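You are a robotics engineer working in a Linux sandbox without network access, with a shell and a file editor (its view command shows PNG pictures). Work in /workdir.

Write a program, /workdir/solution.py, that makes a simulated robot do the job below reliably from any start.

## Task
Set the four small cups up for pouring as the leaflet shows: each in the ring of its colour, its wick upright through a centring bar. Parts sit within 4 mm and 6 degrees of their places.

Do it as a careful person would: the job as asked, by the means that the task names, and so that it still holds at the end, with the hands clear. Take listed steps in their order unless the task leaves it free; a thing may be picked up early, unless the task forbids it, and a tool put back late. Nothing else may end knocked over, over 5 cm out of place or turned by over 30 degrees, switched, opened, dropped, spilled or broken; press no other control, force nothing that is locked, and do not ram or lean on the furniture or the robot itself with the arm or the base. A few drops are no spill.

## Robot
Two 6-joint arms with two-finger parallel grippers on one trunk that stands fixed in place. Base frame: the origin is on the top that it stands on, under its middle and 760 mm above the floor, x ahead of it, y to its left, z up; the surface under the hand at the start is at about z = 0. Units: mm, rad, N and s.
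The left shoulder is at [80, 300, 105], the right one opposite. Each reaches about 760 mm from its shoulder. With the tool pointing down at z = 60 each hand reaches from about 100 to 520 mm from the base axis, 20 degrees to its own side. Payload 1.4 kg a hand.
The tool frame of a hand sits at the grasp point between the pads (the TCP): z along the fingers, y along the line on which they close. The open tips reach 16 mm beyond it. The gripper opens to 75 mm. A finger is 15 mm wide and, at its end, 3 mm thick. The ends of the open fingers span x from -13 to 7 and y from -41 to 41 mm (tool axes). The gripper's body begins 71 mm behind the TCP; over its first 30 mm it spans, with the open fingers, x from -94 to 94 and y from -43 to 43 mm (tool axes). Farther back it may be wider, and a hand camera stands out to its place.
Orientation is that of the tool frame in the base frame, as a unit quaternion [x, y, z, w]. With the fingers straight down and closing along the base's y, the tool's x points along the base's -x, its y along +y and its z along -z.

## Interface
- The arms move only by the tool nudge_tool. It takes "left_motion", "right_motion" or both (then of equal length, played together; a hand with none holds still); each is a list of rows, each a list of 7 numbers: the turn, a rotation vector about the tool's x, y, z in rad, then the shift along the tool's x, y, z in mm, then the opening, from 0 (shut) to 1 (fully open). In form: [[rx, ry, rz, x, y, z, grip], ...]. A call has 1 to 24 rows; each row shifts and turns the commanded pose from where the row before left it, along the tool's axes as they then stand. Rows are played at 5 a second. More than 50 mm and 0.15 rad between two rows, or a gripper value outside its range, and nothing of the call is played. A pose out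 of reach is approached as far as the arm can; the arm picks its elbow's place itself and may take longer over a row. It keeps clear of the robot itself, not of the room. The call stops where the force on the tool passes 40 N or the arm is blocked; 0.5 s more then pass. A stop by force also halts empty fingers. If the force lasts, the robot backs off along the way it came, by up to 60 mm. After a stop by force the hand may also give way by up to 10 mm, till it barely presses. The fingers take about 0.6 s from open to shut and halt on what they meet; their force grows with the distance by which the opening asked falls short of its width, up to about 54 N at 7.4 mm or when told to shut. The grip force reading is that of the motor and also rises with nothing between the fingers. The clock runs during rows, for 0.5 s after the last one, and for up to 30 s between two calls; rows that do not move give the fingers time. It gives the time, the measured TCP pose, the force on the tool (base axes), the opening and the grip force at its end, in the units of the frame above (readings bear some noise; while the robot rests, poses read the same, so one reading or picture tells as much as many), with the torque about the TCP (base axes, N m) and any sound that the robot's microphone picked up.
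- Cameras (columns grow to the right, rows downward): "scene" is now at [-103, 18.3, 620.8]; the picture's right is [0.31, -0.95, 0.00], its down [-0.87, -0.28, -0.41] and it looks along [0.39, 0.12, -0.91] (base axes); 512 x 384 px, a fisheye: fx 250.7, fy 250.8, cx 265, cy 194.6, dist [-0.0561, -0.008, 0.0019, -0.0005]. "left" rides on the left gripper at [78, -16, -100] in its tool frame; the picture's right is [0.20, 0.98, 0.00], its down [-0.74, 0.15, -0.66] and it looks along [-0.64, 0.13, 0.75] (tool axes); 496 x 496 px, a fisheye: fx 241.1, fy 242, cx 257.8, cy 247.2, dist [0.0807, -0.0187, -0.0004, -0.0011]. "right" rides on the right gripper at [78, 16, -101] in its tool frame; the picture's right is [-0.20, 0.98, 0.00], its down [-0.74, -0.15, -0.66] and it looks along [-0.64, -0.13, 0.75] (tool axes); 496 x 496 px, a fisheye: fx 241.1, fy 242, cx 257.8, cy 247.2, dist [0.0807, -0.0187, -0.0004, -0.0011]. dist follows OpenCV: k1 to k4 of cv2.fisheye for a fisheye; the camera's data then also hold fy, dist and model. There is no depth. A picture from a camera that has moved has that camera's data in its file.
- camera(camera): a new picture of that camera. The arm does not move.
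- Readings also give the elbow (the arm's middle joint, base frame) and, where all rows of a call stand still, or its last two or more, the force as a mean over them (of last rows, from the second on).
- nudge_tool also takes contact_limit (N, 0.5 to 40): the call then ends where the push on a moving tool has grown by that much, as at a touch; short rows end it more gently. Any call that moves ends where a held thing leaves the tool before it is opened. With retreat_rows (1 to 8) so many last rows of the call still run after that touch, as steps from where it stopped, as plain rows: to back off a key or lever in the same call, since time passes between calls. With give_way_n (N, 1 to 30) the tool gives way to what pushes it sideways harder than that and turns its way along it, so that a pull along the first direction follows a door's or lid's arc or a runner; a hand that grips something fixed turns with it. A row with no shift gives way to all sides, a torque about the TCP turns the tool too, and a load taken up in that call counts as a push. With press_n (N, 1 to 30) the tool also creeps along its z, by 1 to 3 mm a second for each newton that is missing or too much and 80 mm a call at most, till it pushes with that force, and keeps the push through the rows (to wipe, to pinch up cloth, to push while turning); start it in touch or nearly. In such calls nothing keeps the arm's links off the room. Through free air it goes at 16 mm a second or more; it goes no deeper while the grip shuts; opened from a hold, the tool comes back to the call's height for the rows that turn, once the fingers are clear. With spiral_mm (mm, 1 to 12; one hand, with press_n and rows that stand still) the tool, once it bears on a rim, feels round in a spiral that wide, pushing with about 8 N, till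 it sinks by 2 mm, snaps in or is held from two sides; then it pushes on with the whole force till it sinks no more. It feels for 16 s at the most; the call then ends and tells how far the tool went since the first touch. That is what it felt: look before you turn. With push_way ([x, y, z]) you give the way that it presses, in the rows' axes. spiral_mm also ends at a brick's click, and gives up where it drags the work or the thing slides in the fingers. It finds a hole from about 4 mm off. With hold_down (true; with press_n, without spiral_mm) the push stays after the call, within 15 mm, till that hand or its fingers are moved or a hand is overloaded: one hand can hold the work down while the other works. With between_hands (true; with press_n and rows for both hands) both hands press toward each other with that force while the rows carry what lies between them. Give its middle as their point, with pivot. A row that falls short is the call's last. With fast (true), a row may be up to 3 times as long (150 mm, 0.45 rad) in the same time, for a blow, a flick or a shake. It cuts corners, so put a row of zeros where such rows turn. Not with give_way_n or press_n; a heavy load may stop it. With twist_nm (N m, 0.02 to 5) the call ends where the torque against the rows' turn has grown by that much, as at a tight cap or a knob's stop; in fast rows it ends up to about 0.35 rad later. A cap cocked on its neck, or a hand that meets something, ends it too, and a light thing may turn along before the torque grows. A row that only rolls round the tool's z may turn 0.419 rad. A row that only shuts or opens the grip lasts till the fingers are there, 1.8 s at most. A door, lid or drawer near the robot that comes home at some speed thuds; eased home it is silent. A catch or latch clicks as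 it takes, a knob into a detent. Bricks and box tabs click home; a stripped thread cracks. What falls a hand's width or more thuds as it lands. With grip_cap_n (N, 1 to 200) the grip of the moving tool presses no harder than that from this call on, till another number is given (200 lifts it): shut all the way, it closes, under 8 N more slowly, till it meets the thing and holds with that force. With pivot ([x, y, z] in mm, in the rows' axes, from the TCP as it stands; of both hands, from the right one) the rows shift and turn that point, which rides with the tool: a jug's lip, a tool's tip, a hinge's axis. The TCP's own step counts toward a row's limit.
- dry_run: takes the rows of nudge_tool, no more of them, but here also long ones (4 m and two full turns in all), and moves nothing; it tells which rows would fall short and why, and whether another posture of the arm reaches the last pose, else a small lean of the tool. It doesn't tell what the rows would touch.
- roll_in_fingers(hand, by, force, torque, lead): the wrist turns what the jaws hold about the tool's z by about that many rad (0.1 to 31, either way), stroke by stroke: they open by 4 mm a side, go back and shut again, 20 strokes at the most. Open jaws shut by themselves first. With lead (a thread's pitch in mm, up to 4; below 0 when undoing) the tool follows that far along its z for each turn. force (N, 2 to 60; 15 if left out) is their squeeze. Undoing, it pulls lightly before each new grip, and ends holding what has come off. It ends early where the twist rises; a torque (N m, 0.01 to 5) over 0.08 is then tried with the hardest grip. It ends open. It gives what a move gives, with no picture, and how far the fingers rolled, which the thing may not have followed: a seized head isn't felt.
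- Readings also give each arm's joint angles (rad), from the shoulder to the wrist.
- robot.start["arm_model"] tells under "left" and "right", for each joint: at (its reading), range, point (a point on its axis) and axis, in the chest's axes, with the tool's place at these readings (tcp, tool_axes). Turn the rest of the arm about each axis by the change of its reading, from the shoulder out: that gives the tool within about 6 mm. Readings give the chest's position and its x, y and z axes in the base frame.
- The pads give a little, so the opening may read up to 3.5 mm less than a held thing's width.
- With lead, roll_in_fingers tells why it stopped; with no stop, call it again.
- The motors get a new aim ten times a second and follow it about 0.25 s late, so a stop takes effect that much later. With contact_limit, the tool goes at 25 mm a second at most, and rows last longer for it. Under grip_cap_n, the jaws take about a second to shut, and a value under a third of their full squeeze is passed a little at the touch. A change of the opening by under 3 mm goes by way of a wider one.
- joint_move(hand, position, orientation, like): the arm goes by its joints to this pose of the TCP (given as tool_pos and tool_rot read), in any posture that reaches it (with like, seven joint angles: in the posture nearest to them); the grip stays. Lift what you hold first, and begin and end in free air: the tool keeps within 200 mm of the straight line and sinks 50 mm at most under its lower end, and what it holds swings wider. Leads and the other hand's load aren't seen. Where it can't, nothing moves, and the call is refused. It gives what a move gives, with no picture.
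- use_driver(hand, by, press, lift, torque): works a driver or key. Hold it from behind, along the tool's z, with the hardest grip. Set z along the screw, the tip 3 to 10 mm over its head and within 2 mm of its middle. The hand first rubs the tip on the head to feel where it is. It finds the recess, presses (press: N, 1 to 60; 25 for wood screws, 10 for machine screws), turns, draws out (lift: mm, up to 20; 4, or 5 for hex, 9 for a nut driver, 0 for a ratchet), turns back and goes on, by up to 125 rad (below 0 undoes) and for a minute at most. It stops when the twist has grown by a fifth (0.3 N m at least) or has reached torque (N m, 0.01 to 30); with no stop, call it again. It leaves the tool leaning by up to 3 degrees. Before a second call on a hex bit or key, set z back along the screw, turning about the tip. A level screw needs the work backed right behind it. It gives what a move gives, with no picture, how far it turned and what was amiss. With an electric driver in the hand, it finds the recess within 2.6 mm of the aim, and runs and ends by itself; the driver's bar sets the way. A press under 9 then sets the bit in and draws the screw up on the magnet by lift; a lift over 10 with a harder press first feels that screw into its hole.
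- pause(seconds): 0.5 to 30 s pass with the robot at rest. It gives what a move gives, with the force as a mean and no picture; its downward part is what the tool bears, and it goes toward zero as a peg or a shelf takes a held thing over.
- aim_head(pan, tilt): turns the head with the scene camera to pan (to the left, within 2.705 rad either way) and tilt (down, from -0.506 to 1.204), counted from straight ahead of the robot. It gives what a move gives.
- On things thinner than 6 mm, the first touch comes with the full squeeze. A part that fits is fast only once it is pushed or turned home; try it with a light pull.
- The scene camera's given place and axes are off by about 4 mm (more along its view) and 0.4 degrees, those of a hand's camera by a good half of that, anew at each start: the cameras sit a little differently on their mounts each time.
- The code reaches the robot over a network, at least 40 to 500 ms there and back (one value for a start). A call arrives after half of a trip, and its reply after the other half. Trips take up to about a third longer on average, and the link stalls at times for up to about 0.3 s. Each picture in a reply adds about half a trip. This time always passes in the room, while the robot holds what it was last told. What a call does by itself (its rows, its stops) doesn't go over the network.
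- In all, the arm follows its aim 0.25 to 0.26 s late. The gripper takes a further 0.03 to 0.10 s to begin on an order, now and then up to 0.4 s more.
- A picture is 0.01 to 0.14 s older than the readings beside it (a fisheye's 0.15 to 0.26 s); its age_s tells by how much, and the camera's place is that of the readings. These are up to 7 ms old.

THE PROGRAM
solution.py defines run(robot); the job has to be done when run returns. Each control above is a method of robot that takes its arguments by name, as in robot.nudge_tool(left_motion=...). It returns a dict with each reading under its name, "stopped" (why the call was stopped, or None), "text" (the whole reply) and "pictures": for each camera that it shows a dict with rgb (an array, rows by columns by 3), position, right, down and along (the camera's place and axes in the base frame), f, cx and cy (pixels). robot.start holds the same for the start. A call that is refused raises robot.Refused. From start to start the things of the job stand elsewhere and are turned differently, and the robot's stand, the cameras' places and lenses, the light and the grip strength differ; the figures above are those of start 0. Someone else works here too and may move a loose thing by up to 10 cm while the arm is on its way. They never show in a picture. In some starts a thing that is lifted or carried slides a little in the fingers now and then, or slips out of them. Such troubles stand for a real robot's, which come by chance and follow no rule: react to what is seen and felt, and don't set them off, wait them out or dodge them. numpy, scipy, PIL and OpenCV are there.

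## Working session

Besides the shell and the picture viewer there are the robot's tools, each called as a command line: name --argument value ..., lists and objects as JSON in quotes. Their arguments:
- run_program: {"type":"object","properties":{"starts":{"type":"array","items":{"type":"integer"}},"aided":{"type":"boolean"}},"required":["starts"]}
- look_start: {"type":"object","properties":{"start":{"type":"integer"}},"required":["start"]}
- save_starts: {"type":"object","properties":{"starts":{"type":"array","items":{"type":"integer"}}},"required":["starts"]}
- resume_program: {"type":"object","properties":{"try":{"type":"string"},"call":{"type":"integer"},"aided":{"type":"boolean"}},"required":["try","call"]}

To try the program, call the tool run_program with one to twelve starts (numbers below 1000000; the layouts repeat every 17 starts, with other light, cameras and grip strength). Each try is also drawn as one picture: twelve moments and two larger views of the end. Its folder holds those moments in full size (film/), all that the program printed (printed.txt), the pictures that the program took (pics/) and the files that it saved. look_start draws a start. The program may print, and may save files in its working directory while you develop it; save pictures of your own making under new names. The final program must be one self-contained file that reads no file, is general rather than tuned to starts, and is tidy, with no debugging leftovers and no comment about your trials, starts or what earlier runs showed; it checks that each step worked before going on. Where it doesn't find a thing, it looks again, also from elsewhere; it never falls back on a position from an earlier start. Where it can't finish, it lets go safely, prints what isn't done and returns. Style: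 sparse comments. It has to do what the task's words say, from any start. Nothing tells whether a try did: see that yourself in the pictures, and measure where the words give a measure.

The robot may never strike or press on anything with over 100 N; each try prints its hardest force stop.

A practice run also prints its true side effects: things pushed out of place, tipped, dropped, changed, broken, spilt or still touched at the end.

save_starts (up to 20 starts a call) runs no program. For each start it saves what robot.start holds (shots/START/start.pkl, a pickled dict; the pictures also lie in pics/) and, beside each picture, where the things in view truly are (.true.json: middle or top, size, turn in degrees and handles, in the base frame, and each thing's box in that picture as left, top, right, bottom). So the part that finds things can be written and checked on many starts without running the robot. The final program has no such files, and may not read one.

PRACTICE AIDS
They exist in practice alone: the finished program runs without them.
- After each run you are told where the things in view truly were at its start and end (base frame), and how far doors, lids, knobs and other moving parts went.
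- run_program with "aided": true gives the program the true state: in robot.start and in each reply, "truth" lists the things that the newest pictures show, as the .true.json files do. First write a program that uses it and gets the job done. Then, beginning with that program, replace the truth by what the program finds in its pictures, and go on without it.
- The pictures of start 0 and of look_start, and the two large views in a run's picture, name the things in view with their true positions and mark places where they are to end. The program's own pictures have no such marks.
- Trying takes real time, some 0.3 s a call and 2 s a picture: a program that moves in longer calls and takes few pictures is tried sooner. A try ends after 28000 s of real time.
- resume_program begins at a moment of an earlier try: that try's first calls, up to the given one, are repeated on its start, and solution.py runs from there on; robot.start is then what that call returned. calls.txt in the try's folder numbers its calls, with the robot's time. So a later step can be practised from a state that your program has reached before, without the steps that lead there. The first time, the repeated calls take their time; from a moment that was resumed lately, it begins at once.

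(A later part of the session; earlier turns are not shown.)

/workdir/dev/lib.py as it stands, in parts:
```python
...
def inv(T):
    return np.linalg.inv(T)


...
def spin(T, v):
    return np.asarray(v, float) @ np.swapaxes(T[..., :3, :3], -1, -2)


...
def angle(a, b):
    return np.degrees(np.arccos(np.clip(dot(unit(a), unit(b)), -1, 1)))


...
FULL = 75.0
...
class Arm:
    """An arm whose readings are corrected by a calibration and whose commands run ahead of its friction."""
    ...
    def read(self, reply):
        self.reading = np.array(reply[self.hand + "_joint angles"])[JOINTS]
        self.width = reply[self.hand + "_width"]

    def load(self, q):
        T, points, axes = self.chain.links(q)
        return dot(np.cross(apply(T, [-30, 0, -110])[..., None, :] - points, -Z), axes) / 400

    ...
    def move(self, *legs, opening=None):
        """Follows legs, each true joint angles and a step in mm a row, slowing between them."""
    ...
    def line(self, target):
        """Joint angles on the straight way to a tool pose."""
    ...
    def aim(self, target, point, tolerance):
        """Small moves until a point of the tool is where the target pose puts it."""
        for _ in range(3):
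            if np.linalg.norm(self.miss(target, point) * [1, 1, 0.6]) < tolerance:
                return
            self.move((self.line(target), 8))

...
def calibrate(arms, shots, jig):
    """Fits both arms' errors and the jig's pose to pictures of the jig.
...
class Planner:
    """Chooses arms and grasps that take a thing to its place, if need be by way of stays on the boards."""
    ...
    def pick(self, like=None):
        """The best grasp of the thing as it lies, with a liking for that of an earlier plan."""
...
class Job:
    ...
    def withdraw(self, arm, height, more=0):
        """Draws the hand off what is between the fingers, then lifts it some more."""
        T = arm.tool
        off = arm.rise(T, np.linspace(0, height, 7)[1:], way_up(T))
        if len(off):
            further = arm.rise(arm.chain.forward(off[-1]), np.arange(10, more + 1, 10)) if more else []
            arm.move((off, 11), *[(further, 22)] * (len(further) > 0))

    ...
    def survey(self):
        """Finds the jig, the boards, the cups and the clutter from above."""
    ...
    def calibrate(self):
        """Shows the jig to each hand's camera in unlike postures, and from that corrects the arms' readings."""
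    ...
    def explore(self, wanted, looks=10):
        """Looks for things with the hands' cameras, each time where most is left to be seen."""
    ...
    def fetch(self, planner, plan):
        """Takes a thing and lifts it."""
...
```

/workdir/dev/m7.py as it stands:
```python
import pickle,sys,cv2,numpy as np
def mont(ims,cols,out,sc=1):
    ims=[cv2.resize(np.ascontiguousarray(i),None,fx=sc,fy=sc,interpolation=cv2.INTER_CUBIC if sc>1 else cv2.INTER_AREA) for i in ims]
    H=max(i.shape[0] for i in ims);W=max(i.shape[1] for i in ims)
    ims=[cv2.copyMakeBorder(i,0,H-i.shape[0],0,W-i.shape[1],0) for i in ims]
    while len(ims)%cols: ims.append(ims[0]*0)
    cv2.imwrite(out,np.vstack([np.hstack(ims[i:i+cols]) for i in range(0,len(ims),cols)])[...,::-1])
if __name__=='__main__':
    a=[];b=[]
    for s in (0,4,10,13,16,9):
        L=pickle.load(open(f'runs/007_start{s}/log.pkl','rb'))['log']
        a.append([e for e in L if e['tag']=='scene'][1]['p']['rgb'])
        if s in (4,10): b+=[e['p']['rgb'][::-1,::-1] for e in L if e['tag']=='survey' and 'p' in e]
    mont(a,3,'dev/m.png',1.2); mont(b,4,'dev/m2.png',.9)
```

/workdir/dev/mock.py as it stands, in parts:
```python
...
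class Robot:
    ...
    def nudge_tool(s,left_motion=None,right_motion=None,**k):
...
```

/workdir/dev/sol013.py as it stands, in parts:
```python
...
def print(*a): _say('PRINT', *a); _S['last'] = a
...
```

```bash
cd /workdir; cat runs/015*/out.txt; grep -v views dev/c1.txt | cut -c1-170 | grep -v "FINAL c[01]\.\|viewp"
```

```text
C tilt 0 dia 54.8 (46.8/4.0) 8:46.8/5.1! (49.3/0.1) 8:47.4/3.8! (46.5/12.3) 8:47.6/2.2! CRACK
D tilt 1 dia 54.7 8:47.0/2.1 8:46.6/2.0! 8:50.4/0.0! 9:46.0/1.7 10:44.6/2.6 11:45.6/11.5! 12:45.1/10.4! 13:42.7/5.5! 14:39.1/7.1! 15:39.9/3.2! 16:40.6/11.5! 17:38.0/2.6 18:37.3/3.8 20:36.1/5.0 22:33.4/10.3
A tilt 1 dia 54.7 8:47.1/0.8! CRACK
B tilt 57 dia 53.9 8:47.1/5.4 8:47.1/5.6 8:47.0/6.4 9:41.7/35.7 CRACK
A tilt 0 dia 54.7 8:46.8/0.5! CRACK
B tilt 84 dia 53.9 8:46.7/6.2 8:46.9/5.2 8:46.9/5.3 9:46.0/6.1 10:45.0/6.9 11:44.3/7.2 12:42.9/8.1 13:42.3/8.6 14:40.5/7.1 CRACK
C tilt 0 dia 54.7 (49.7/0.0) 8:47.4/4.0! (50.0/0.0) 8:47.5/4.0! (49.6/0.0) 8:47.3/3.5! (45.7/5.8) 9:46.1/5.6 (46.6/4.1) 10:45.1/4.6 (45.2/4.9) 11:44.5/6.0 (44.4/8.2) 12:43.1/2.1! CRACK
D tilt 0 dia 54.7 8:49.6/0.1! 8:46.7/1.8! 8:46.8/2.9! 9:46.5/3.3! CRACK
D tilt 1 dia 54.6 8:46.8/2.6 8:46.3/1.0 CRACK
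no free way for the left arm
the left arm fell short
C tilt 0 dia 54.4 (46.4/4.3) 8:46.4/4.3! (46.5/0.1) 8:46.8/0.5! CRACK
B tilt 1 dia 54.5 8:49.7/0.0! 8:46.6/3.9 8:47.6/7.6! 9:42.8/6.0! 10:47.5/0.0! 11:44.3/6.8! 12:42.4/0.0! CRACK
C tilt 1 dia 54.5 (46.3/4.5) 8:46.2/4.0! (45.9/3.9) 8:45.0/11.9! (44.3/5.3) 8:46.7/3.3! (45.2/0.7) 9:45.2/1.8! CRACK
D tilt 0 dia 54.5 8:44.6/2.9 8:46.5/2.1 8:49.4/0.0! 9:48.8/0.0 10:44.5/3.4 11:44.2/0.1! 12:41.9/1.6 13:41.9/2.1 14:43.8/0.0! 15:42.3/0.1! 16:38.6/1.8 17:38.1/2.8! 18:37.4/4.1! 20:36.9/0.0! 22:32.7/9.4
A tilt 84 dia 55.3 8:50.7/0.1! 8:50.6/0.0! 8:47.1/2.4 9:49.0/0.0! 10:45.2/4.0! 11:47.0/0.0! 12:35.6/10.3! CRACK
== 0
 pink c->pi tilt 60 c 6.8 l [488. 357.  41.] r432 lean38 j6 76 j7 -19 m1.09 => stay tilt83 c5.7 l [312. 385.  36.] r266 lean15 j6 104 j7 71 m0.60
all cups, wicks and bars are in place
sim 519s calls 195 pics 82 cpu 44
== 13
 pink c->pi tilt 80 c 6.0 l [505. 439.  27.] r466 lean18 j6 85 j7 -15 m0.62 => stay tilt83 c5.8 l [249. 460.  36.] r248 lean15 j6 104 j7 95 m0.37
 green ->gr tilt 19 c 8.2 l [157. 290.  43.] r98 lean41 j6 86 j7 4 m0.02 => stay tilt83 c5.7 l [354. 289.  34.] r294 lean24 j6 84 j7 2 m0.76
no way to take the bar
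```

```bash
cd /workdir/dev; python grips.py '0[01][0189]*' 2>&1 | awk '{print}' | cut -c1-100 | awk 'NR%4==0 || /CRACK|!|\/[7-9]\.|\/1[0-9]\./' | head -40; python grips.py '012*' | awk '/CRACK|!|\/[6-9]\.|\/1[0-9]\./'; grep -n "" ../runs/015_start7/calls.txt | sed -n '45,83p' | cut -c1-150 | tail -12
```

```text
0 54 tilt57 h45 ang98 cmd52 52.1/0.1! 52.5/0.7 
0 66 tilt56 h44 ang97 cmd52 54.6/0.1! 52.6/0.0 
0 74 tilt56 h45 ang98 cmd52 54.6/10.6! 55.2/0.0! 
1 59 tilt0 h47 ang8 cmd52 52.5/0.0! 54.6/0.0 
1 69 tilt1 h50 ang8 cmd52 52.0/1.0! 52.0/1.7 
1 78 tilt0 h45 ang8 cmd52 52.8/4.4! 52.0/1.6 
1 86 tilt0 h46 ang8 cmd52 54.6/0.0! 52.0/1.9 
1 94 tilt0 h45 ang8 cmd52 54.1/3.9! 52.0/1.0 
1 102 tilt0 h46 ang8 cmd52 55.4/2.4! 52.0/0.1 
1 112 tilt0 h48 ang15 cmd52 53.4/4.4! 52.0/0.1 
1 123 tilt0 h47 ang15 cmd52 52.6/0.1! 52.0/0.0 
1 132 tilt1 h48 ang16 cmd52 52.5/0.9 52.5/0.8 52.5/0.5 52.5/0.8 
1 171 tilt0 h47 ang0 cmd52 54.4/0.1! 51.8/2.0 
1 179 tilt0 h46 ang0 cmd52 54.4/4.7! 52.0/1.0 
1 188 tilt0 h46 ang1 cmd52 51.6/1.6! 51.6/1.5 
1 196 tilt0 h47 ang8 cmd52 52.0/1.5! 52.0/1.9 
12 85 tilt45 h45 ang22 cmd52 51.8/1.1! 51.8/1.2 
12 96 tilt44 h45 ang22 cmd52 52.5/0.0! 52.0/1.1! 
5 59 tilt1 h48 ang1 cmd52 54.5/0.0! 52.0/1.6 
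5 67 tilt1 h44 ang0 cmd52 54.5/1.5! 51.7/1.0 
5 76 tilt1 h48 ang7 cmd52 52.3/0.7! 52.2/1.4 
5 87 tilt0 h46 ang7 cmd52 55.6/0.5! 51.9/1.3 
5 95 tilt0 h46 ang8 cmd52 52.3/0.1! 52.7/0.8 
5 105 tilt0 h47 ang7 cmd52 51.9/0.1! 52.0/1.0 
5 117 tilt19 h45 ang12 cmd52 54.7/0.0! 51.7/0.2 
5 128 tilt20 h46 ang13 cmd52 52.1/0.0! 52.2/0.0 
5 139 tilt21 h48 ang14 cmd52 51.4/1.1! 51.4/1.5 
5 148 tilt0 h45 ang7 cmd52 52.1/1.9! 52.1/1.1 
5 160 tilt0 h46 ang8 cmd52 51.6/0.8! 51.6/0.3 
5 168 tilt0 h44 ang7 cmd52 54.8/1.0! 52.2/1.0 
5 178 tilt0 h47 ang7 cmd52 55.1/0.1! 51.8/0.1! 
8 55 tilt1 h47 ang0 cmd52 55.0/0.6! 52.1/1.8 
8 64 tilt1 h43 ang1 cmd52 51.9/2.6 51.6/1.3! 
8 78 tilt0 h46 ang0 cmd52 50.4/3.2! 52.2/1.6 
8 86 tilt0 h47 ang0 cmd52 49.6/2.5! 52.6/1.7 
8 95 tilt1 h46 ang1 cmd52 54.5/0.2! 51.5/1.5! 
0 113 tilt50 h48 ang31 cmd0 44.4/13.4 41.5/8.0 41.5/8.1 41.5/7.3 
0 226 tilt0 h47 ang7 cmd0 47.5/3.7 47.4/3.8 47.4/4.0 47.5/3.9 
0 361 tilt50 h48 ang33 cmd0 47.6/3.6 51.5/1.1 48.0/2.7 48.0/3.2 
0 492 tilt56 h46 ang45 cmd0 46.7/4.6 46.7/4.7 46.7/5.2 46.7/4.4 
12 134 tilt0 h45 ang0 cmd0 47.1/4.1 47.0/3.6 43.6/6.5 43.6/6.3 
8 108 tilt0 h47 ang8 cmd0 49.7/2.8 49.7/2.3 49.7/2.6 47.2/11.2 
72:72 202.4 s nudge_tool
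73:73 203.6 s nudge_tool
74:74 207.4 s nudge_tool
75:75 208.6 s nudge_tool
76:76 212.1 s nudge_tool
77:77 213.1 s nudge_tool
78:78 214.3 s nudge_tool
79:79 217.3 s nudge_tool
80:80 218.3 s nudge_tool
81:81 219.4 s nudge_tool
82:82 220.4 s nudge_tool
83:83 224.0 s nudge_tool
```

```bash
cd /workdir
cat > dev/exp16.py <<'E'
import pickle
def run(robot):
    job = Job(robot); job.survey(); job.calibrate(); w = job.world; job.explore(w.cups)
    off = int(abs(robot.start['left_tool_pos'][2]) * 10 + abs(robot.start['right_tool_pos'][2]) * 10) % 5; out = []
    class Done(Exception): pass
    real = Arm.grip
    for k, cup in enumerate(w.cups):
        mode = (k + off) % 5
        def grip(arm, *openings, **o):
            if 'grip_cap_n' not in o: return real(arm, *openings, **o)
            dia = openings[0] + 10.5; res = []; h = arm.hand; T0 = arm.tool
            def call(rows, **o):
                r = robot.nudge_tool(**{h + '_motion': rows}, **o); arm.read(r)
                if r['stopped']: arm.command = arm.reading
                cyc.append((r[h + '_width'], r[h + '_gripper_force'], r['stopped'], 'crack' in r['text'], r['time_s'])); return r['stopped']
            up = spin(inv(T0), Z); t = 0 if mode < 4 else (dia - 7) / 75
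            for i in range(40):
                cyc = []; res.append(cyc)
                s = call([[0] * 6 + [t]] * (7 if mode < 3 else 1), grip_cap_n=[4, 5.5, 2.5, 4, 200][mode])
                if not s: s = call([[0, 0, 0, *(up * d), t] for d in [4, 4, 4, 4, 3, -3, 3, -3, 3, -3, 3, -3, 3, -3, 3, -3, 3, -3, -4, -4, -4, -4]])
                if s:
                    arm.opening = t * 75
                    try: arm.move((arm.line(T0), 8))
                    except Setback: pass
                call([[0] * 6 + [1.0]] * 2); arm.opening = FULL
                if any(c[3] for c in cyc): break
                if s or i % 5 == 4:
                    try: arm.aim(T0, 8 * Z, 1.5)
                    except Setback: pass
            out.append((mode, angle(cup.T[:3, 2], Z), dia, res)); raise Done
        Arm.grip = grip
        try:
            p = Planner(w, job.arms, cup, cup.colour); job.fetch(p, p.pick())
        except Done: job.withdraw(job.busy, 60)
        except Setback as e: print(e)
        pickle.dump(out, open('out.pkl', 'wb'))
E
cat dev/lib.py dev/exp16.py > solution.py
```

```text
(no output)
```

run_program --starts '[1,5,7,9,3,8,2,14]' --aided true

```text
start 1: the program ran to its end; ended at 1639 s after 600 calls; force stops 0; side effects: wicking cup blue broken; picture: runs/016_start1/film.png
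truly, at the start (base frame, mm): pouring jig middle [269.0, -35.0, 14.0], turned -86.0 degrees; small casting cup middle [212.0, 140.0, 40.0], turned -133.0 degrees; short waxed wick middle [220.0, -348.0, 52.0], turned -90.0 degrees; wick centring bar middle [126.0, -182.0, 6.0], turned 84.0 degrees; small casting cup middle [270.0, 252.0, 40.0], turned -50.0 degrees; short waxed wick middle [280.0, -348.0, 52.0], turned -90.0 degrees; wick centring bar middle [280.0, -250.0, 15.0], turned -95.0 degrees; small casting cup middle [403.0, 147.0, 40.0], turned 24.0 degrees; short waxed wick middle [340.0, -348.0, 52.0], turned -90.0 degrees; wick centring bar middle [487.0, -350.0, 6.0], turned 40.0 degrees; small casting cup middle [424.0, 269.0, 40.0], turned 34.0 degrees; short waxed wick middle [400.0, -348.0, 52.0], turned -90.0 degrees; wick centring bar middle [387.0, -382.0, 15.0], turned 4.0 degrees; wick bar board middle [310.0, -290.0, 5.0], turned -90.0 degrees; craft stick middle [382.0, 415.0, 1.0], turned -66.0 degrees; casting cup board middle [307.0, 186.0, 5.0], turned -91.0 degrees
truly, at the end (base frame, mm): pouring jig middle [269.0, -35.0, 14.0], turned -86.0 degrees; small casting cup middle [213.0, 139.0, 40.0], turned -145.0 degrees; wick centring bar middle [126.0, -182.0, 6.0], turned 84.0 degrees; small casting cup middle [268.0, 252.0, 40.0], turned -51.0 degrees; wick centring bar middle [280.0, -250.0, 15.0], turned -95.0 degrees; small casting cup middle [407.0, 147.0, 40.0], turned 27.0 degrees; wick centring bar middle [487.0, -350.0, 6.0], turned 40.0 degrees; small casting cup middle [483.0, 236.0, 25.0], turned 83.0 degrees; wick centring bar middle [387.0, -382.0, 15.0], turned 4.0 degrees; casting cup board middle [307.0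, 186.0, 5.0], turned -91.0 degrees; craft stick middle [382.0, 415.0, 1.0], turned -66.0 degrees; craft stick middle [312.0, 419.0, 1.0], turned -88.0 degrees; craft stick middle [337.0, 447.0, 1.0], turned -81.0 degrees; steel wax pitcher middle [527.0, 456.0, 48.0], turned 10.0 degrees; craft stick middle [282.0, 424.0, 1.0], turned -91.0 degrees; sponge middle [25.0, -680.0, 16.0]
truly, parts that move: kitchen scale tare button slides from 0 (shut) to 2 (open) mm: -0 at the start, -0 to -0 on the way, -0 at the end

start 5: the program ran to its end; ended at 796 s after 279 calls; force stops 0; side effects: wicking cup orange broken; wicking cup blue broken; wicking cup green broken; picture: runs/016_start5/film.png
truly, at the start (base frame, mm): pouring jig middle [228.0, 105.0, 14.0], turned -88.0 degrees; small casting cup middle [356.0, 357.0, 40.0], turned -93.0 degrees; short waxed wick middle [226.0, -218.0, 52.0], turned -87.0 degrees; wick centring bar middle [181.0, -112.0, 15.0], turned 67.0 degrees; small casting cup middle [274.0, 270.0, 40.0], turned -120.0 degrees; short waxed wick middle [286.0, -215.0, 52.0], turned -87.0 degrees; wick centring bar middle [294.0, -170.0, 15.0], turned 11.0 degrees; short waxed wick middle [345.0, -211.0, 52.0], turned -87.0 degrees; wick centring bar middle [477.0, -238.0, 6.0], turned -93.0 degrees; small casting cup middle [382.0, 434.0, 40.0], turned 7.0 degrees; short waxed wick middle [405.0, -208.0, 52.0], turned -87.0 degrees; wick centring bar middle [433.0, -75.0, 15.0], turned -161.0 degrees; casting cup board middle [320.0, 347.0, 5.0], turned -90.0 degrees; steel wax pitcher middle [413.0, -426.0, 48.0], turned 60.0 degrees; left hot plate heat dial middle [523.0, -395.0, 43.0], turned to 210.0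 degrees (shut 210.0, open 0.0); wick bar board middle [312.0, -155.0, 5.0], turned -87.0 degrees
truly, at the end (base frame, mm): pouring jig middle [228.0, 105.0, 14.0], turned -88.0 degrees; small casting cup middle [355.0, 355.0, 40.0], turned -91.0 degrees; wick centring bar middle [181.0, -112.0, 15.0], turned 67.0 degrees; small casting cup middle [283.0, 266.0, 40.0], turned -120.0 degrees; wick centring bar middle [294.0, -170.0, 15.0], turned 11.0 degrees; small casting cup middle [171.0, 373.0, 35.0], turned -141.0 degrees; wick centring bar middle [477.0, -238.0, 6.0], turned -93.0 degrees; small casting cup middle [383.0, 437.0, 40.0], turned 7.0 degrees; wick centring bar middle [433.0, -75.0, 15.0], turned -161.0 degrees; casting cup board middle [320.0, 347.0, 5.0], turned -90.0 degrees; craft stick middle [382.0, 565.0, 1.0], turned -66.0 degrees; craft stick middle [312.0, 569.0, 1.0], turned -88.0 degrees; sponge middle [25.0, -530.0, 16.0]; craft stick middle [337.0, 597.0, 1.0], turned -81.0 degrees; craft stick middle [282.0, 574.0, 1.0], turned -91.0 degrees; craft stick middle [297.0, 591.0, 1.0], turned -90.0 degrees
truly, parts that move: left hot plate heat dial turns from 210 (shut) to 0 (open) degrees: 210 at the start, 210 to 210 on the way, 210 at the end

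start 7: the program ran to its end; ended at 1303 s after 486 calls; force stops 0; side effects: none; picture: runs/016_start7/film.png
truly, at the start (base frame, mm): pouring jig middle [268.0, -169.0, 14.0], turned -87.0 degrees; small casting cup middle [273.0, 65.0, 40.0], turned -82.0 degrees; short waxed wick middle [220.0, -498.0, 52.0], turned -90.0 degrees; wick centring bar middle [39.0, -496.0, 6.0], turned -46.0 degrees; small casting cup middle [187.0, 207.0, 25.0], turned 174.0 degrees; short waxed wick middle [280.0, -498.0, 52.0], turned -90.0 degrees; wick centring bar middle [177.0, -420.0, 14.0], turned -148.0 degrees; small casting cup middle [389.0, -10.0, 40.0], turned 65.0 degrees; wick centring bar middle [395.0, -415.0, 15.0], turned 143.0 degrees; small casting cup middle [366.0, 131.0, 40.0], turned 171.0 degrees; wick centring bar middle [489.0, -443.0, 6.0], turned 136.0 degrees; craft stick middle [382.0, 265.0, 1.0], turned -66.0 degrees; craft stick middle [337.0, 297.0, 1.0], turned -81.0 degrees; craft stick middle [312.0, 269.0, 1.0], turned -88.0 degrees; craft stick middle [297.0, 291.0, 1.0], turned -90.0 degrees; steel wax pitcher middle [527.0, 306.0, 48.0], turned 10.0 degrees
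truly, at the end (base frame, mm): pouring jig middle [268.0, -169.0, 14.0], turned -87.0 degrees; small casting cup middle [278.0, 67.0, 40.0], turned -76.0 degrees; short waxed wick middle [220.0, -498.0, 52.0], turned -90.0 degrees; wick centring bar middle [39.0, -496.0, 6.0], turned -46.0 degrees; small casting cup middle [173.0, 185.0, 25.0], turned -149.0 degrees; wick centring bar middle [177.0, -420.0, 14.0], turned -148.0 degrees; small casting cup middle [310.0, 16.0, 34.0], turned -108.0 degrees; wick centring bar middle [395.0, -415.0, 15.0], turned 143.0 degrees; small casting cup middle [366.0, 131.0, 40.0], turned 171.0 degrees; wick centring bar middle [489.0, -443.0, 6.0], turned 136.0 degrees; casting cup board middle [288.0, 53.0, 5.0], turned -89.0 degrees; craft stick middle [382.0, 265.0, 1.0], turned -66.0 degrees; kitchen scale middle [50.0, 630.0, 9.0], turned -90.0 degrees; kitchen scale tare button middle [-36.0, 575.0, 19.0], slid to -0.0 (shut 0.0, open 2.0); craft stick middle [312.0, 269.0, 1.0], turned -88.0 degrees; craft stick middle [282.0, 274.0, 1.0], turned -91.0 degrees
truly, parts that move: kitchen scale tare button slides from 0 (shut) to 2 (open) mm: -0 at the start, -0 to -0 on the way, -0 at the end
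the right arm fell short

start 9: the program ran to its end; ended at 2082 s after 621 calls; force stops 0; side effects: none; picture: runs/016_start9/film.png
truly, at the start (base frame, mm): pouring jig middle [260.0, -174.0, 14.0], turned -96.0 degrees; small casting cup middle [172.0, -9.0, 40.0], turned -85.0 degrees; short waxed wick middle [220.0, -498.0, 52.0], turned -90.0 degrees; wick centring bar middle [81.0, -547.0, 6.0], turned 76.0 degrees; small casting cup middle [222.0, 118.0, 40.0], turned -95.0 degrees; short waxed wick middle [280.0, -498.0, 52.0], turned -90.0 degrees; wick centring bar middle [387.0, -461.0, 15.0], turned -179.0 degrees; small casting cup middle [380.0, 42.0, 40.0], turned -32.0 degrees; wick centring bar middle [438.0, -365.0, 15.0], turned 83.0 degrees; small casting cup middle [329.0, 215.0, 25.0], turned -156.0 degrees; wick centring bar middle [490.0, -552.0, 6.0], turned 4.0 degrees; craft stick middle [382.0, 265.0, 1.0], turned -66.0 degrees; craft stick middle [337.0, 297.0, 1.0], turned -81.0 degrees; craft stick middle [312.0, 269.0, 1.0], turned -88.0 degrees; craft stick middle [297.0, 291.0, 1.0], turned -90.0 degrees; steel wax pitcher middle [527.0, 306.0, 48.0], turned 10.0 degrees
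truly, at the end (base frame, mm): pouring jig middle [260.0, -174.0, 14.0], turned -96.0 degrees; small casting cup middle [122.0, -3.0, 25.0], turned -94.0 degrees; short waxed wick middle [220.0, -498.0, 52.0], turned -90.0 degrees; wick centring bar middle [81.0, -547.0, 6.0], turned 76.0 degrees; small casting cup middle [203.0, 206.0, 24.0], turned -172.0 degrees; short waxed wick middle [280.0, -498.0, 52.0], turned -90.0 degrees; wick centring bar middle [387.0, -461.0, 15.0], turned -179.0 degrees; small casting cup middle [475.0, 44.0, 24.0], turned -79.0 degrees; short waxed wick middle [340.0, -498.0, 52.0], turned -90.0 degrees; wick centring bar middle [438.0, -365.0, 15.0], turned 83.0 degrees; small casting cup middle [337.0, 254.0, 31.0], turned -103.0 degrees; short waxed wick middle [400.0, -498.0, 52.0], turned -90.0 degrees; wick centring bar middle [490.0, -552.0, 6.0], turned 4.0 degrees; craft stick middle [294.0, 270.0, 1.0], turned -92.0 degrees; craft stick middle [382.0, 265.0, 1.0], turned -66.0 degrees; craft stick middle [274.0, 275.0, 1.0], turned -92.0 degrees
truly, parts that move: kitchen scale tare button slides from 0 (shut) to 2 (open) mm: -0 at the start, -0 to -0 on the way, -0 at the end

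start 3: the program ran to its end; ended at 1185 s after 356 calls; force stops 0; side effects: wicking cup orange broken; wicking cup green broken; picture: runs/016_start3/film.png
truly, at the start (base frame, mm): pouring jig middle [274.0, 117.0, 14.0], turned -92.0 degrees; small casting cup middle [382.0, 301.0, 40.0], turned 169.0 degrees; short waxed wick middle [232.0, -180.0, 52.0], turned -88.0 degrees; wick centring bar middle [182.0, -124.0, 12.0], turned -23.0 degrees; small casting cup middle [491.0, 379.0, 25.0], turned -26.0 degrees; short waxed wick middle [292.0, -178.0, 52.0], turned -88.0 degrees; wick centring bar middle [450.0, -229.0, 11.0], turned 61.0 degrees; small casting cup middle [183.0, 464.0, 40.0], turned -157.0 degrees; short waxed wick middle [352.0, -176.0, 52.0], turned -88.0 degrees; wick centring bar middle [373.0, -265.0, 6.0], turned 45.0 degrees; small casting cup middle [334.0, 411.0, 40.0], turned -110.0 degrees; short waxed wick middle [412.0, -175.0, 52.0], turned -88.0 degrees; wick centring bar middle [428.0, -108.0, 15.0], turned 67.0 degrees; steel wax pitcher middle [413.0, -426.0, 48.0], turned 60.0 degrees; casting cup board middle [305.0, 378.0, 5.0], turned -92.0 degrees; left hot plate heat dial middle [523.0, -395.0, 43.0], turned to 210.0 degrees (shut 210.0, open 0.0)
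truly, at the end (base frame, mm): pouring jig middle [274.0, 117.0, 14.0], turned -92.0 degrees; small casting cup middle [382.0, 301.0, 40.0], turned 172.0 degrees; wick centring bar middle [182.0, -124.0, 12.0], turned -23.0 degrees; small casting cup middle [480.0, 392.0, 25.0], turned -79.0 degrees; wick centring bar middle [450.0, -229.0, 11.0], turned 61.0 degrees; small casting cup middle [183.0, 465.0, 40.0], turned -158.0 degrees; wick centring bar middle [373.0, -265.0, 6.0], turned 45.0 degrees; small casting cup middle [345.0, 411.0, 40.0], turned -121.0 degrees; wick centring bar middle [428.0, -108.0, 15.0], turned 67.0 degrees; casting cup board middle [305.0, 378.0, 5.0], turned -92.0 degrees; craft stick middle [312.0, 569.0, 1.0], turned -88.0 degrees; craft stick middle [382.0, 565.0, 1.0], turned -66.0 degrees; craft stick middle [282.0, 574.0, 1.0], turned -91.0 degrees; sponge middle [25.0, -530.0, 16.0]; craft stick middle [297.0, 591.0, 1.0], turned -90.0 degrees; craft stick middle [270.0, 585.0, 1.0], turned -92.0 degrees
truly, parts that move: left hot plate heat dial turns from 210 (shut) to 0 (open) degrees: 210 at the start, 210 to 210 on the way, 210 at the end; kitchen scale tare button slides from 0 (shut) to 2 (open) mm: -0 at the start, -0 to -0 on the way, -0 at the end

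start 8: the program ran to its end; ended at 1540 s after 489 calls; force stops 0; side effects: wicking cup blue broken; picture: runs/016_start8/film.png
truly, at the start (base frame, mm): pouring jig middle [249.0, 105.0, 14.0], turned -75.0 degrees; small casting cup middle [301.0, 317.0, 40.0], turned 163.0 degrees; short waxed wick middle [223.0, -241.0, 52.0], turned -85.0 degrees; wick centring bar middle [187.0, -174.0, 15.0], turned 82.0 degrees; small casting cup middle [174.0, 447.0, 40.0], turned 11.0 degrees; short waxed wick middle [282.0, -235.0, 52.0], turned -85.0 degrees; wick centring bar middle [308.0, -92.0, 15.0], turned -22.0 degrees; small casting cup middle [403.0, 349.0, 40.0], turned -13.0 degrees; short waxed wick middle [342.0, -230.0, 52.0], turned -85.0 degrees; wick centring bar middle [347.0, -153.0, 15.0], turned -158.0 degrees; small casting cup middle [408.0, 443.0, 40.0], turned -150.0 degrees; short waxed wick middle [402.0, -224.0, 52.0], turned -85.0 degrees; wick centring bar middle [468.0, -269.0, 6.0], turned 46.0 degrees; steel wax pitcher middle [413.0, -426.0, 48.0], turned 60.0 degrees; casting cup board middle [292.0, 382.0, 5.0], turned -91.0 degrees; wick bar board middle [307.0, -175.0, 5.0], turned -85.0 degrees
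truly, at the end (base frame, mm): pouring jig middle [249.0, 105.0, 14.0], turned -75.0 degrees; small casting cup middle [332.0, 324.0, 40.0], turned 176.0 degrees; short waxed wick middle [223.0, -241.0, 52.0], turned -85.0 degrees; wick centring bar middle [187.0, -174.0, 15.0], turned 82.0 degrees; small casting cup middle [176.0, 452.0, 40.0], turned 7.0 degrees; wick centring bar middle [308.0, -92.0, 15.0], turned -22.0 degrees; small casting cup middle [405.0, 349.0, 40.0], turned -9.0 degrees; wick centring bar middle [347.0, -153.0, 15.0], turned -158.0 degrees; small casting cup middle [460.0, 402.0, 25.0], turned -99.0 degrees; wick centring bar middle [468.0, -269.0, 6.0], turned 46.0 degrees; craft stick middle [382.0, 565.0, 1.0], turned -66.0 degrees; casting cup board middle [292.0, 382.0, 5.0], turned -91.0 degrees; craft stick middle [312.0, 569.0, 1.0], turned -88.0 degrees; sponge middle [25.0, -530.0, 16.0]; craft stick middle [337.0, 597.0, 1.0], turned -81.0 degrees; craft stick middle [282.0, 574.0, 1.0], turned -91.0 degrees

start 2: the program ran to its end; ended at 1151 s after 362 calls; force stops 0; side effects: wicking cup blue broken; wicking cup pink broken; picture: runs/016_start2/film.png
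truly, at the start (base frame, mm): pouring jig middle [237.0, 119.0, 14.0], turned -96.0 degrees; small casting cup middle [173.0, 321.0, 40.0], turned -33.0 degrees; short waxed wick middle [220.0, -198.0, 52.0], turned -90.0 degrees; wick centring bar middle [65.0, -103.0, 6.0], turned 67.0 degrees; small casting cup middle [193.0, 444.0, 40.0], turned 110.0 degrees; short waxed wick middle [280.0, -198.0, 52.0], turned -90.0 degrees; wick centring bar middle [202.0, -79.0, 15.0], turned 18.0 degrees; small casting cup middle [329.0, 369.0, 40.0], turned -50.0 degrees; short waxed wick middle [340.0, -198.0, 52.0], turned -90.0 degrees; wick centring bar middle [506.0, -221.0, 6.0], turned -24.0 degrees; small casting cup middle [474.0, 455.0, 25.0], turned -85.0 degrees; short waxed wick middle [400.0, -198.0, 52.0], turned -90.0 degrees; wick centring bar middle [430.0, -141.0, 15.0], turned -21.0 degrees; steel wax pitcher middle [413.0, -426.0, 48.0], turned 60.0 degrees; casting cup board middle [296.0, 377.0, 5.0], turned -87.0 degrees; left hot plate heat dial middle [523.0, -395.0, 43.0], turned to 210.0 degrees (shut 210.0, open 0.0)
truly, at the end (base frame, mm): pouring jig middle [237.0, 119.0, 14.0], turned -96.0 degrees; small casting cup middle [183.0, 328.0, 40.0], turned -35.0 degrees; wick centring bar middle [65.0, -103.0, 6.0], turned 67.0 degrees; small casting cup middle [192.0, 444.0, 40.0], turned 110.0 degrees; wick centring bar middle [202.0, -79.0, 15.0], turned 18.0 degrees; small casting cup middle [338.0, 374.0, 40.0], turned -55.0 degrees; wick centring bar middle [506.0, -221.0, 6.0], turned -24.0 degrees; small casting cup middle [454.0, 449.0, 25.0], turned -83.0 degrees; wick centring bar middle [430.0, -141.0, 15.0], turned -21.0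 degrees; craft stick middle [382.0, 565.0, 1.0], turned -66.0 degrees; steel wax pitcher middle [527.0, 606.0, 48.0], turned 10.0 degrees; sponge middle [25.0, -530.0, 16.0]; casting cup board middle [296.0, 377.0, 5.0], turned -87.0 degrees; craft stick middle [337.0, 597.0, 1.0], turned -81.0 degrees; craft stick middle [312.0, 569.0, 1.0], turned -88.0 degrees; craft stick middle [297.0, 591.0, 1.0], turned -90.0 degrees
truly, parts that move: left hot plate heat dial turns from 210 (shut) to 0 (open) degrees: 210 at the start, 210 to 210 on the way, 210 at the end

start 14: the program ran to its end; ended at 1423 s after 510 calls; force stops 0; side effects: wicking cup orange broken; wicking cup pink broken; picture: runs/016_start14/film.png
truly, at the start (base frame, mm): pouring jig middle [230.0, 107.0, 14.0], turned -106.0 degrees; small casting cup middle [237.0, 299.0, 40.0], turned 35.0 degrees; short waxed wick middle [221.0, -187.0, 52.0], turned -94.0 degrees; wick centring bar middle [43.0, -122.0, 6.0], turned 82.0 degrees; small casting cup middle [230.0, 429.0, 40.0], turned 78.0 degrees; short waxed wick middle [281.0, -191.0, 52.0], turned -94.0 degrees; wick centring bar middle [263.0, -83.0, 15.0], turned 142.0 degrees; small casting cup middle [493.0, 431.0, 25.0], turned -87.0 degrees; short waxed wick middle [341.0, -195.0, 52.0], turned -94.0 degrees; wick centring bar middle [437.0, -97.0, 15.0], turned 148.0 degrees; small casting cup middle [328.0, 519.0, 25.0], turned -6.0 degrees; short waxed wick middle [401.0, -198.0, 52.0], turned -94.0 degrees; wick centring bar middle [490.0, -224.0, 6.0], turned -4.0 degrees; steel wax pitcher middle [413.0, -426.0, 48.0], turned 60.0 degrees; casting cup board middle [307.0, 364.0, 5.0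], turned -89.0 degrees; left hot plate heat dial middle [523.0, -395.0, 43.0], turned to 210.0 degrees (shut 210.0, open 0.0)
truly, at the end (base frame, mm): pouring jig middle [230.0, 107.0, 14.0], turned -106.0 degrees; small casting cup middle [246.0, 303.0, 40.0], turned 41.0 degrees; wick centring bar middle [43.0, -122.0, 6.0], turned 82.0 degrees; small casting cup middle [237.0, 436.0, 40.0], turned 81.0 degrees; wick centring bar middle [263.0, -83.0, 15.0], turned 142.0 degrees; small casting cup middle [484.0, 436.0, 25.0], turned -91.0 degrees; wick centring bar middle [437.0, -97.0, 15.0], turned 148.0 degrees; small casting cup middle [515.0, 328.0, 24.0], turned -46.0 degrees; wick centring bar middle [490.0, -224.0, 6.0], turned -4.0 degrees; craft stick middle [309.0, 568.0, 1.0], turned -87.0 degrees; craft stick middle [279.0, 574.0, 1.0], turned -91.0 degrees; craft stick middle [290.0, 587.0, 1.0], turned -91.0 degrees; craft stick middle [340.0, 596.0, 1.0], turned -77.0 degrees; craft stick middle [269.0, 585.0, 1.0], turned -92.0 degrees; craft stick middle [382.0, 565.0, 1.0], turned -66.0 degrees; casting cup board middle [307.0, 364.0, 5.0], turned -89.0 degrees
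truly, parts that move: left hot plate heat dial turns from 210 (shut) to 0 (open) degrees: 210 at the start, 210 to 210 on the way, 210 at the end; kitchen scale tare button slides from 0 (shut) to 2 (open) mm: -0 at the start, -0 to -0 on the way, -0 at the end
```

```bash
cd /workdir; cat runs/016*/printed.txt; cat > dev/x12.py <<'E'
import pickle,glob,sys,numpy as np
R=[]
for f in glob.glob(f'/workdir/runs/{sys.argv[1]}*/out.pkl'):
    for m,tilt,dia,res in pickle.load(open(f,'rb')): R.append((m,f.split('start')[1].split('/')[0],tilt,dia,res))
for m,s,tilt,dia,res in sorted(R):
    ok=[c for c in res if len(c)==3 and not c[1][2] and c[1][0]>20]; W=np.array([[c[0][0],c[1][0],c[0][1],c[1][1]] for c in ok]).reshape(-1,4)
    print(m,s,f'tilt{tilt:.0f} n{len(res)} held{len(ok)} stops{sum(any(x[2] for x in c) for c in res)} regrip{(abs(W[:,0]-W[:,1])>.7).sum()}',
      f'w {W[:,1].min():.1f} {np.median(W[:,1]):.1f} {W[:,1].max():.1f} f {W[:,3].min():.1f} {np.median(W[:,3]):.1f} {W[:,2:].max():.1f}' if len(W) else '','CRACK '+' '.join(f'{x[0]}/{x[1]}'+'!'*bool(x[2])+'c'*x[3] for x in res[-1]) if any(x[3] for x in res[-1]) else '')
E
python dev/x12.py 016
```

```text
the right arm fell short
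0 1 tilt0 n40 held40 stops0 regrip2 w 42.5 46.0 48.7 f 1.8 3.9 7.3 
0 2 tilt1 n40 held40 stops0 regrip4 w 44.0 47.2 49.2 f 2.0 3.6 8.4 
0 3 tilt83 n40 held40 stops0 regrip0 w 45.4 47.6 51.1 f 2.2 4.2 8.4 
0 5 tilt16 n3 held3 stops0 regrip1 w 37.7 46.2 47.6 f 3.7 4.4 17.2 CRACK 44.8/17.2 37.7/7.2c 74.7/0.1
0 7 tilt0 n40 held25 stops0 regrip0 w 45.2 46.9 48.2 f 2.5 4.0 6.3 
0 8 tilt0 n40 held40 stops0 regrip2 w 43.5 47.2 50.0 f 2.3 3.7 19.7 
0 9 tilt1 n40 held2 stops0 regrip0 w 47.2 47.5 47.9 f 2.9 3.3 4.4 
1 1 tilt0 n40 held1 stops0 regrip0 w 47.7 47.7 47.7 f 4.7 4.7 4.8 
1 14 tilt0 n15 held15 stops0 regrip0 w 41.4 46.8 47.8 f 3.7 4.5 5.7 CRACK 41.4/5.3c 41.4/5.7 75.0/0.0
1 2 tilt83 n7 held7 stops0 regrip1 w 41.6 47.1 47.7 f 3.7 4.4 14.6 CRACK 43.2/14.6 41.6/5.4c 74.6/0.0
1 3 tilt1 n3 held3 stops0 regrip1 w 40.8 46.6 47.3 f 3.5 4.3 9.1 CRACK 41.7/9.1c 40.8/7.2 74.9/0.1
1 5 tilt0 n40 held40 stops0 regrip0 w 43.1 45.3 47.2 f 3.5 4.8 7.3 
1 8 tilt1 n5 held5 stops0 regrip1 w 38.7 44.6 47.2 f 4.0 6.4 11.5 CRACK 42.5/11.5 38.7/8.6c 74.9/0.1
1 9 tilt1 n40 held36 stops0 regrip0 w 43.8 45.2 48.1 f 3.6 5.0 6.6 
2 14 tilt1 n40 held40 stops0 regrip2 w 43.1 47.2 50.7 f 1.2 1.9 5.5 
2 3 tilt1 n40 held40 stops0 regrip3 w 45.5 50.0 54.4 f 1.4 2.0 4.5 
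2 8 tilt1 n40 held40 stops0 regrip0 w 45.3 49.0 50.7 f 1.2 2.4 5.3 
2 9 tilt0 n40 held30 stops0 regrip0 w 43.9 49.5 52.1 f 1.6 2.5 5.8 
3 1 tilt0 n40 held40 stops0 regrip33 w 43.8 47.2 50.2 f 1.9 3.8 10.4 
3 14 tilt84 n40 held40 stops0 regrip40 w 46.0 47.4 50.0 f 2.5 4.2 11.6 
3 2 tilt0 n40 held40 stops0 regrip37 w 41.2 47.1 48.4 f 2.3 3.5 10.7 
3 5 tilt0 n17 held17 stops0 regrip17 w 40.6 44.0 47.0 f 2.4 4.6 12.7 CRACK 47.1/5.3 40.6/6.2c 74.9/0.1
3 7 tilt6 n40 held40 stops0 regrip39 w 41.2 45.9 48.1 f 2.1 3.9 15.9 
3 8 tilt1 n40 held1 stops0 regrip1 w 46.4 46.4 46.4 f 4.6 4.6 8.1 
3 9 tilt84 n40 held40 stops0 regrip38 w 40.1 43.9 47.1 f 2.3 3.8 16.3 
4 1 tilt0 n40 held1 stops39 regrip0 w 47.8 47.8 47.8 f 2.0 2.0 2.0 
4 14 tilt82 n40 held34 stops6 regrip0 w 46.6 47.0 47.4 f 0.0 0.1 0.3 
4 2 tilt1 n1 held0 stops1 regrip0  CRACK 48.4/0.4!c 74.8/0.0
4 3 tilt0 n2 held0 stops2 regrip0  CRACK 47.9/0.0!c 75.1/0.0
4 5 tilt0 n3 held1 stops2 regrip0 w 48.2 48.2 48.2 f 2.8 2.8 2.8 CRACK 47.6/0.0!c 74.9/0.0
4 7 tilt82 n40 held38 stops2 regrip0 w 46.6 47.6 48.0 f 0.0 0.1 5.8 
```

```bash
cd /workdir; python - <<'E'
import pickle,glob
for f in sorted(glob.glob('/workdir/runs/016*/out.pkl')):
    for m,tilt,dia,res in pickle.load(open(f,'rb')):
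        bad=[i for i,c in enumerate(res) if c[0][0]<20]
        if bad and m<4:
            i=bad[0]; print(f[18:25],m,i,' | '.join(' '.join(f'{x[0]}/{x[1]}'+'!'*bool(x[2])+f'@{x[4]:.0f}' for x in c) for c in res[max(i-2,0):i+1]))
E
cd dev; python - <<'E'
from util import *
import json
fs=sorted(glob.glob('/workdir/runs/016_start9/film/*')); print(fs[:3],len(fs))
E
```

```text
start1/ 1 1 47.7/4.8@1109 47.7/4.7@1114 74.8/0.1@1115 | 0.0/0.2@1121 0.0/0.1@1126 75.1/0.0@1128
start7/ 0 25 48.0/2.6@1076 47.5/3.3@1081 74.9/0.1@1082 | 46.3/4.3@1086 46.3/4.6@1090 74.9/0.1@1092 | 0.0/0.2@1102 0.0/0.1@1107 74.7/0.0@1109
start8/ 3 1 50.9/8.1@1053 46.4/4.6@1058 75.1/0.1@1059 | 0.0/0.1@1064 0.0/0.0@1070 75.1/0.1@1071
start9/ 0 2 47.9/2.3@143 47.9/2.9@148 75.0/0.0@149 | 47.2/4.4@153 47.2/3.8@158 75.1/0.1@160 | 0.1/0.1@166 0.1/0.1@172 74.8/0.0@173
start9/ 1 36 44.9/5.6@1087 44.9/5.6@1092 75.0/0.0@1094 | 44.4/5.5@1102 44.4/4.8@1107 75.3/0.0@1108 | 0.0/2.7@1115 0.0/2.2@1120 75.2/0.0@1122
start9/ 2 30 48.1/3.1@1509 48.1/2.6@1514 74.8/0.1@1516 | 49.3/2.2@1520 49.3/2.0@1525 75.0/0.1@1526 | 0.2/0.0@1536 0.2/0.1@1541 74.9/0.0@1543
['/workdir/runs/016_start9/film/00_0s.png', '/workdir/runs/016_start9/film/01_54s.png', '/workdir/runs/016_start9/film/02_117s.png'] 12
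```

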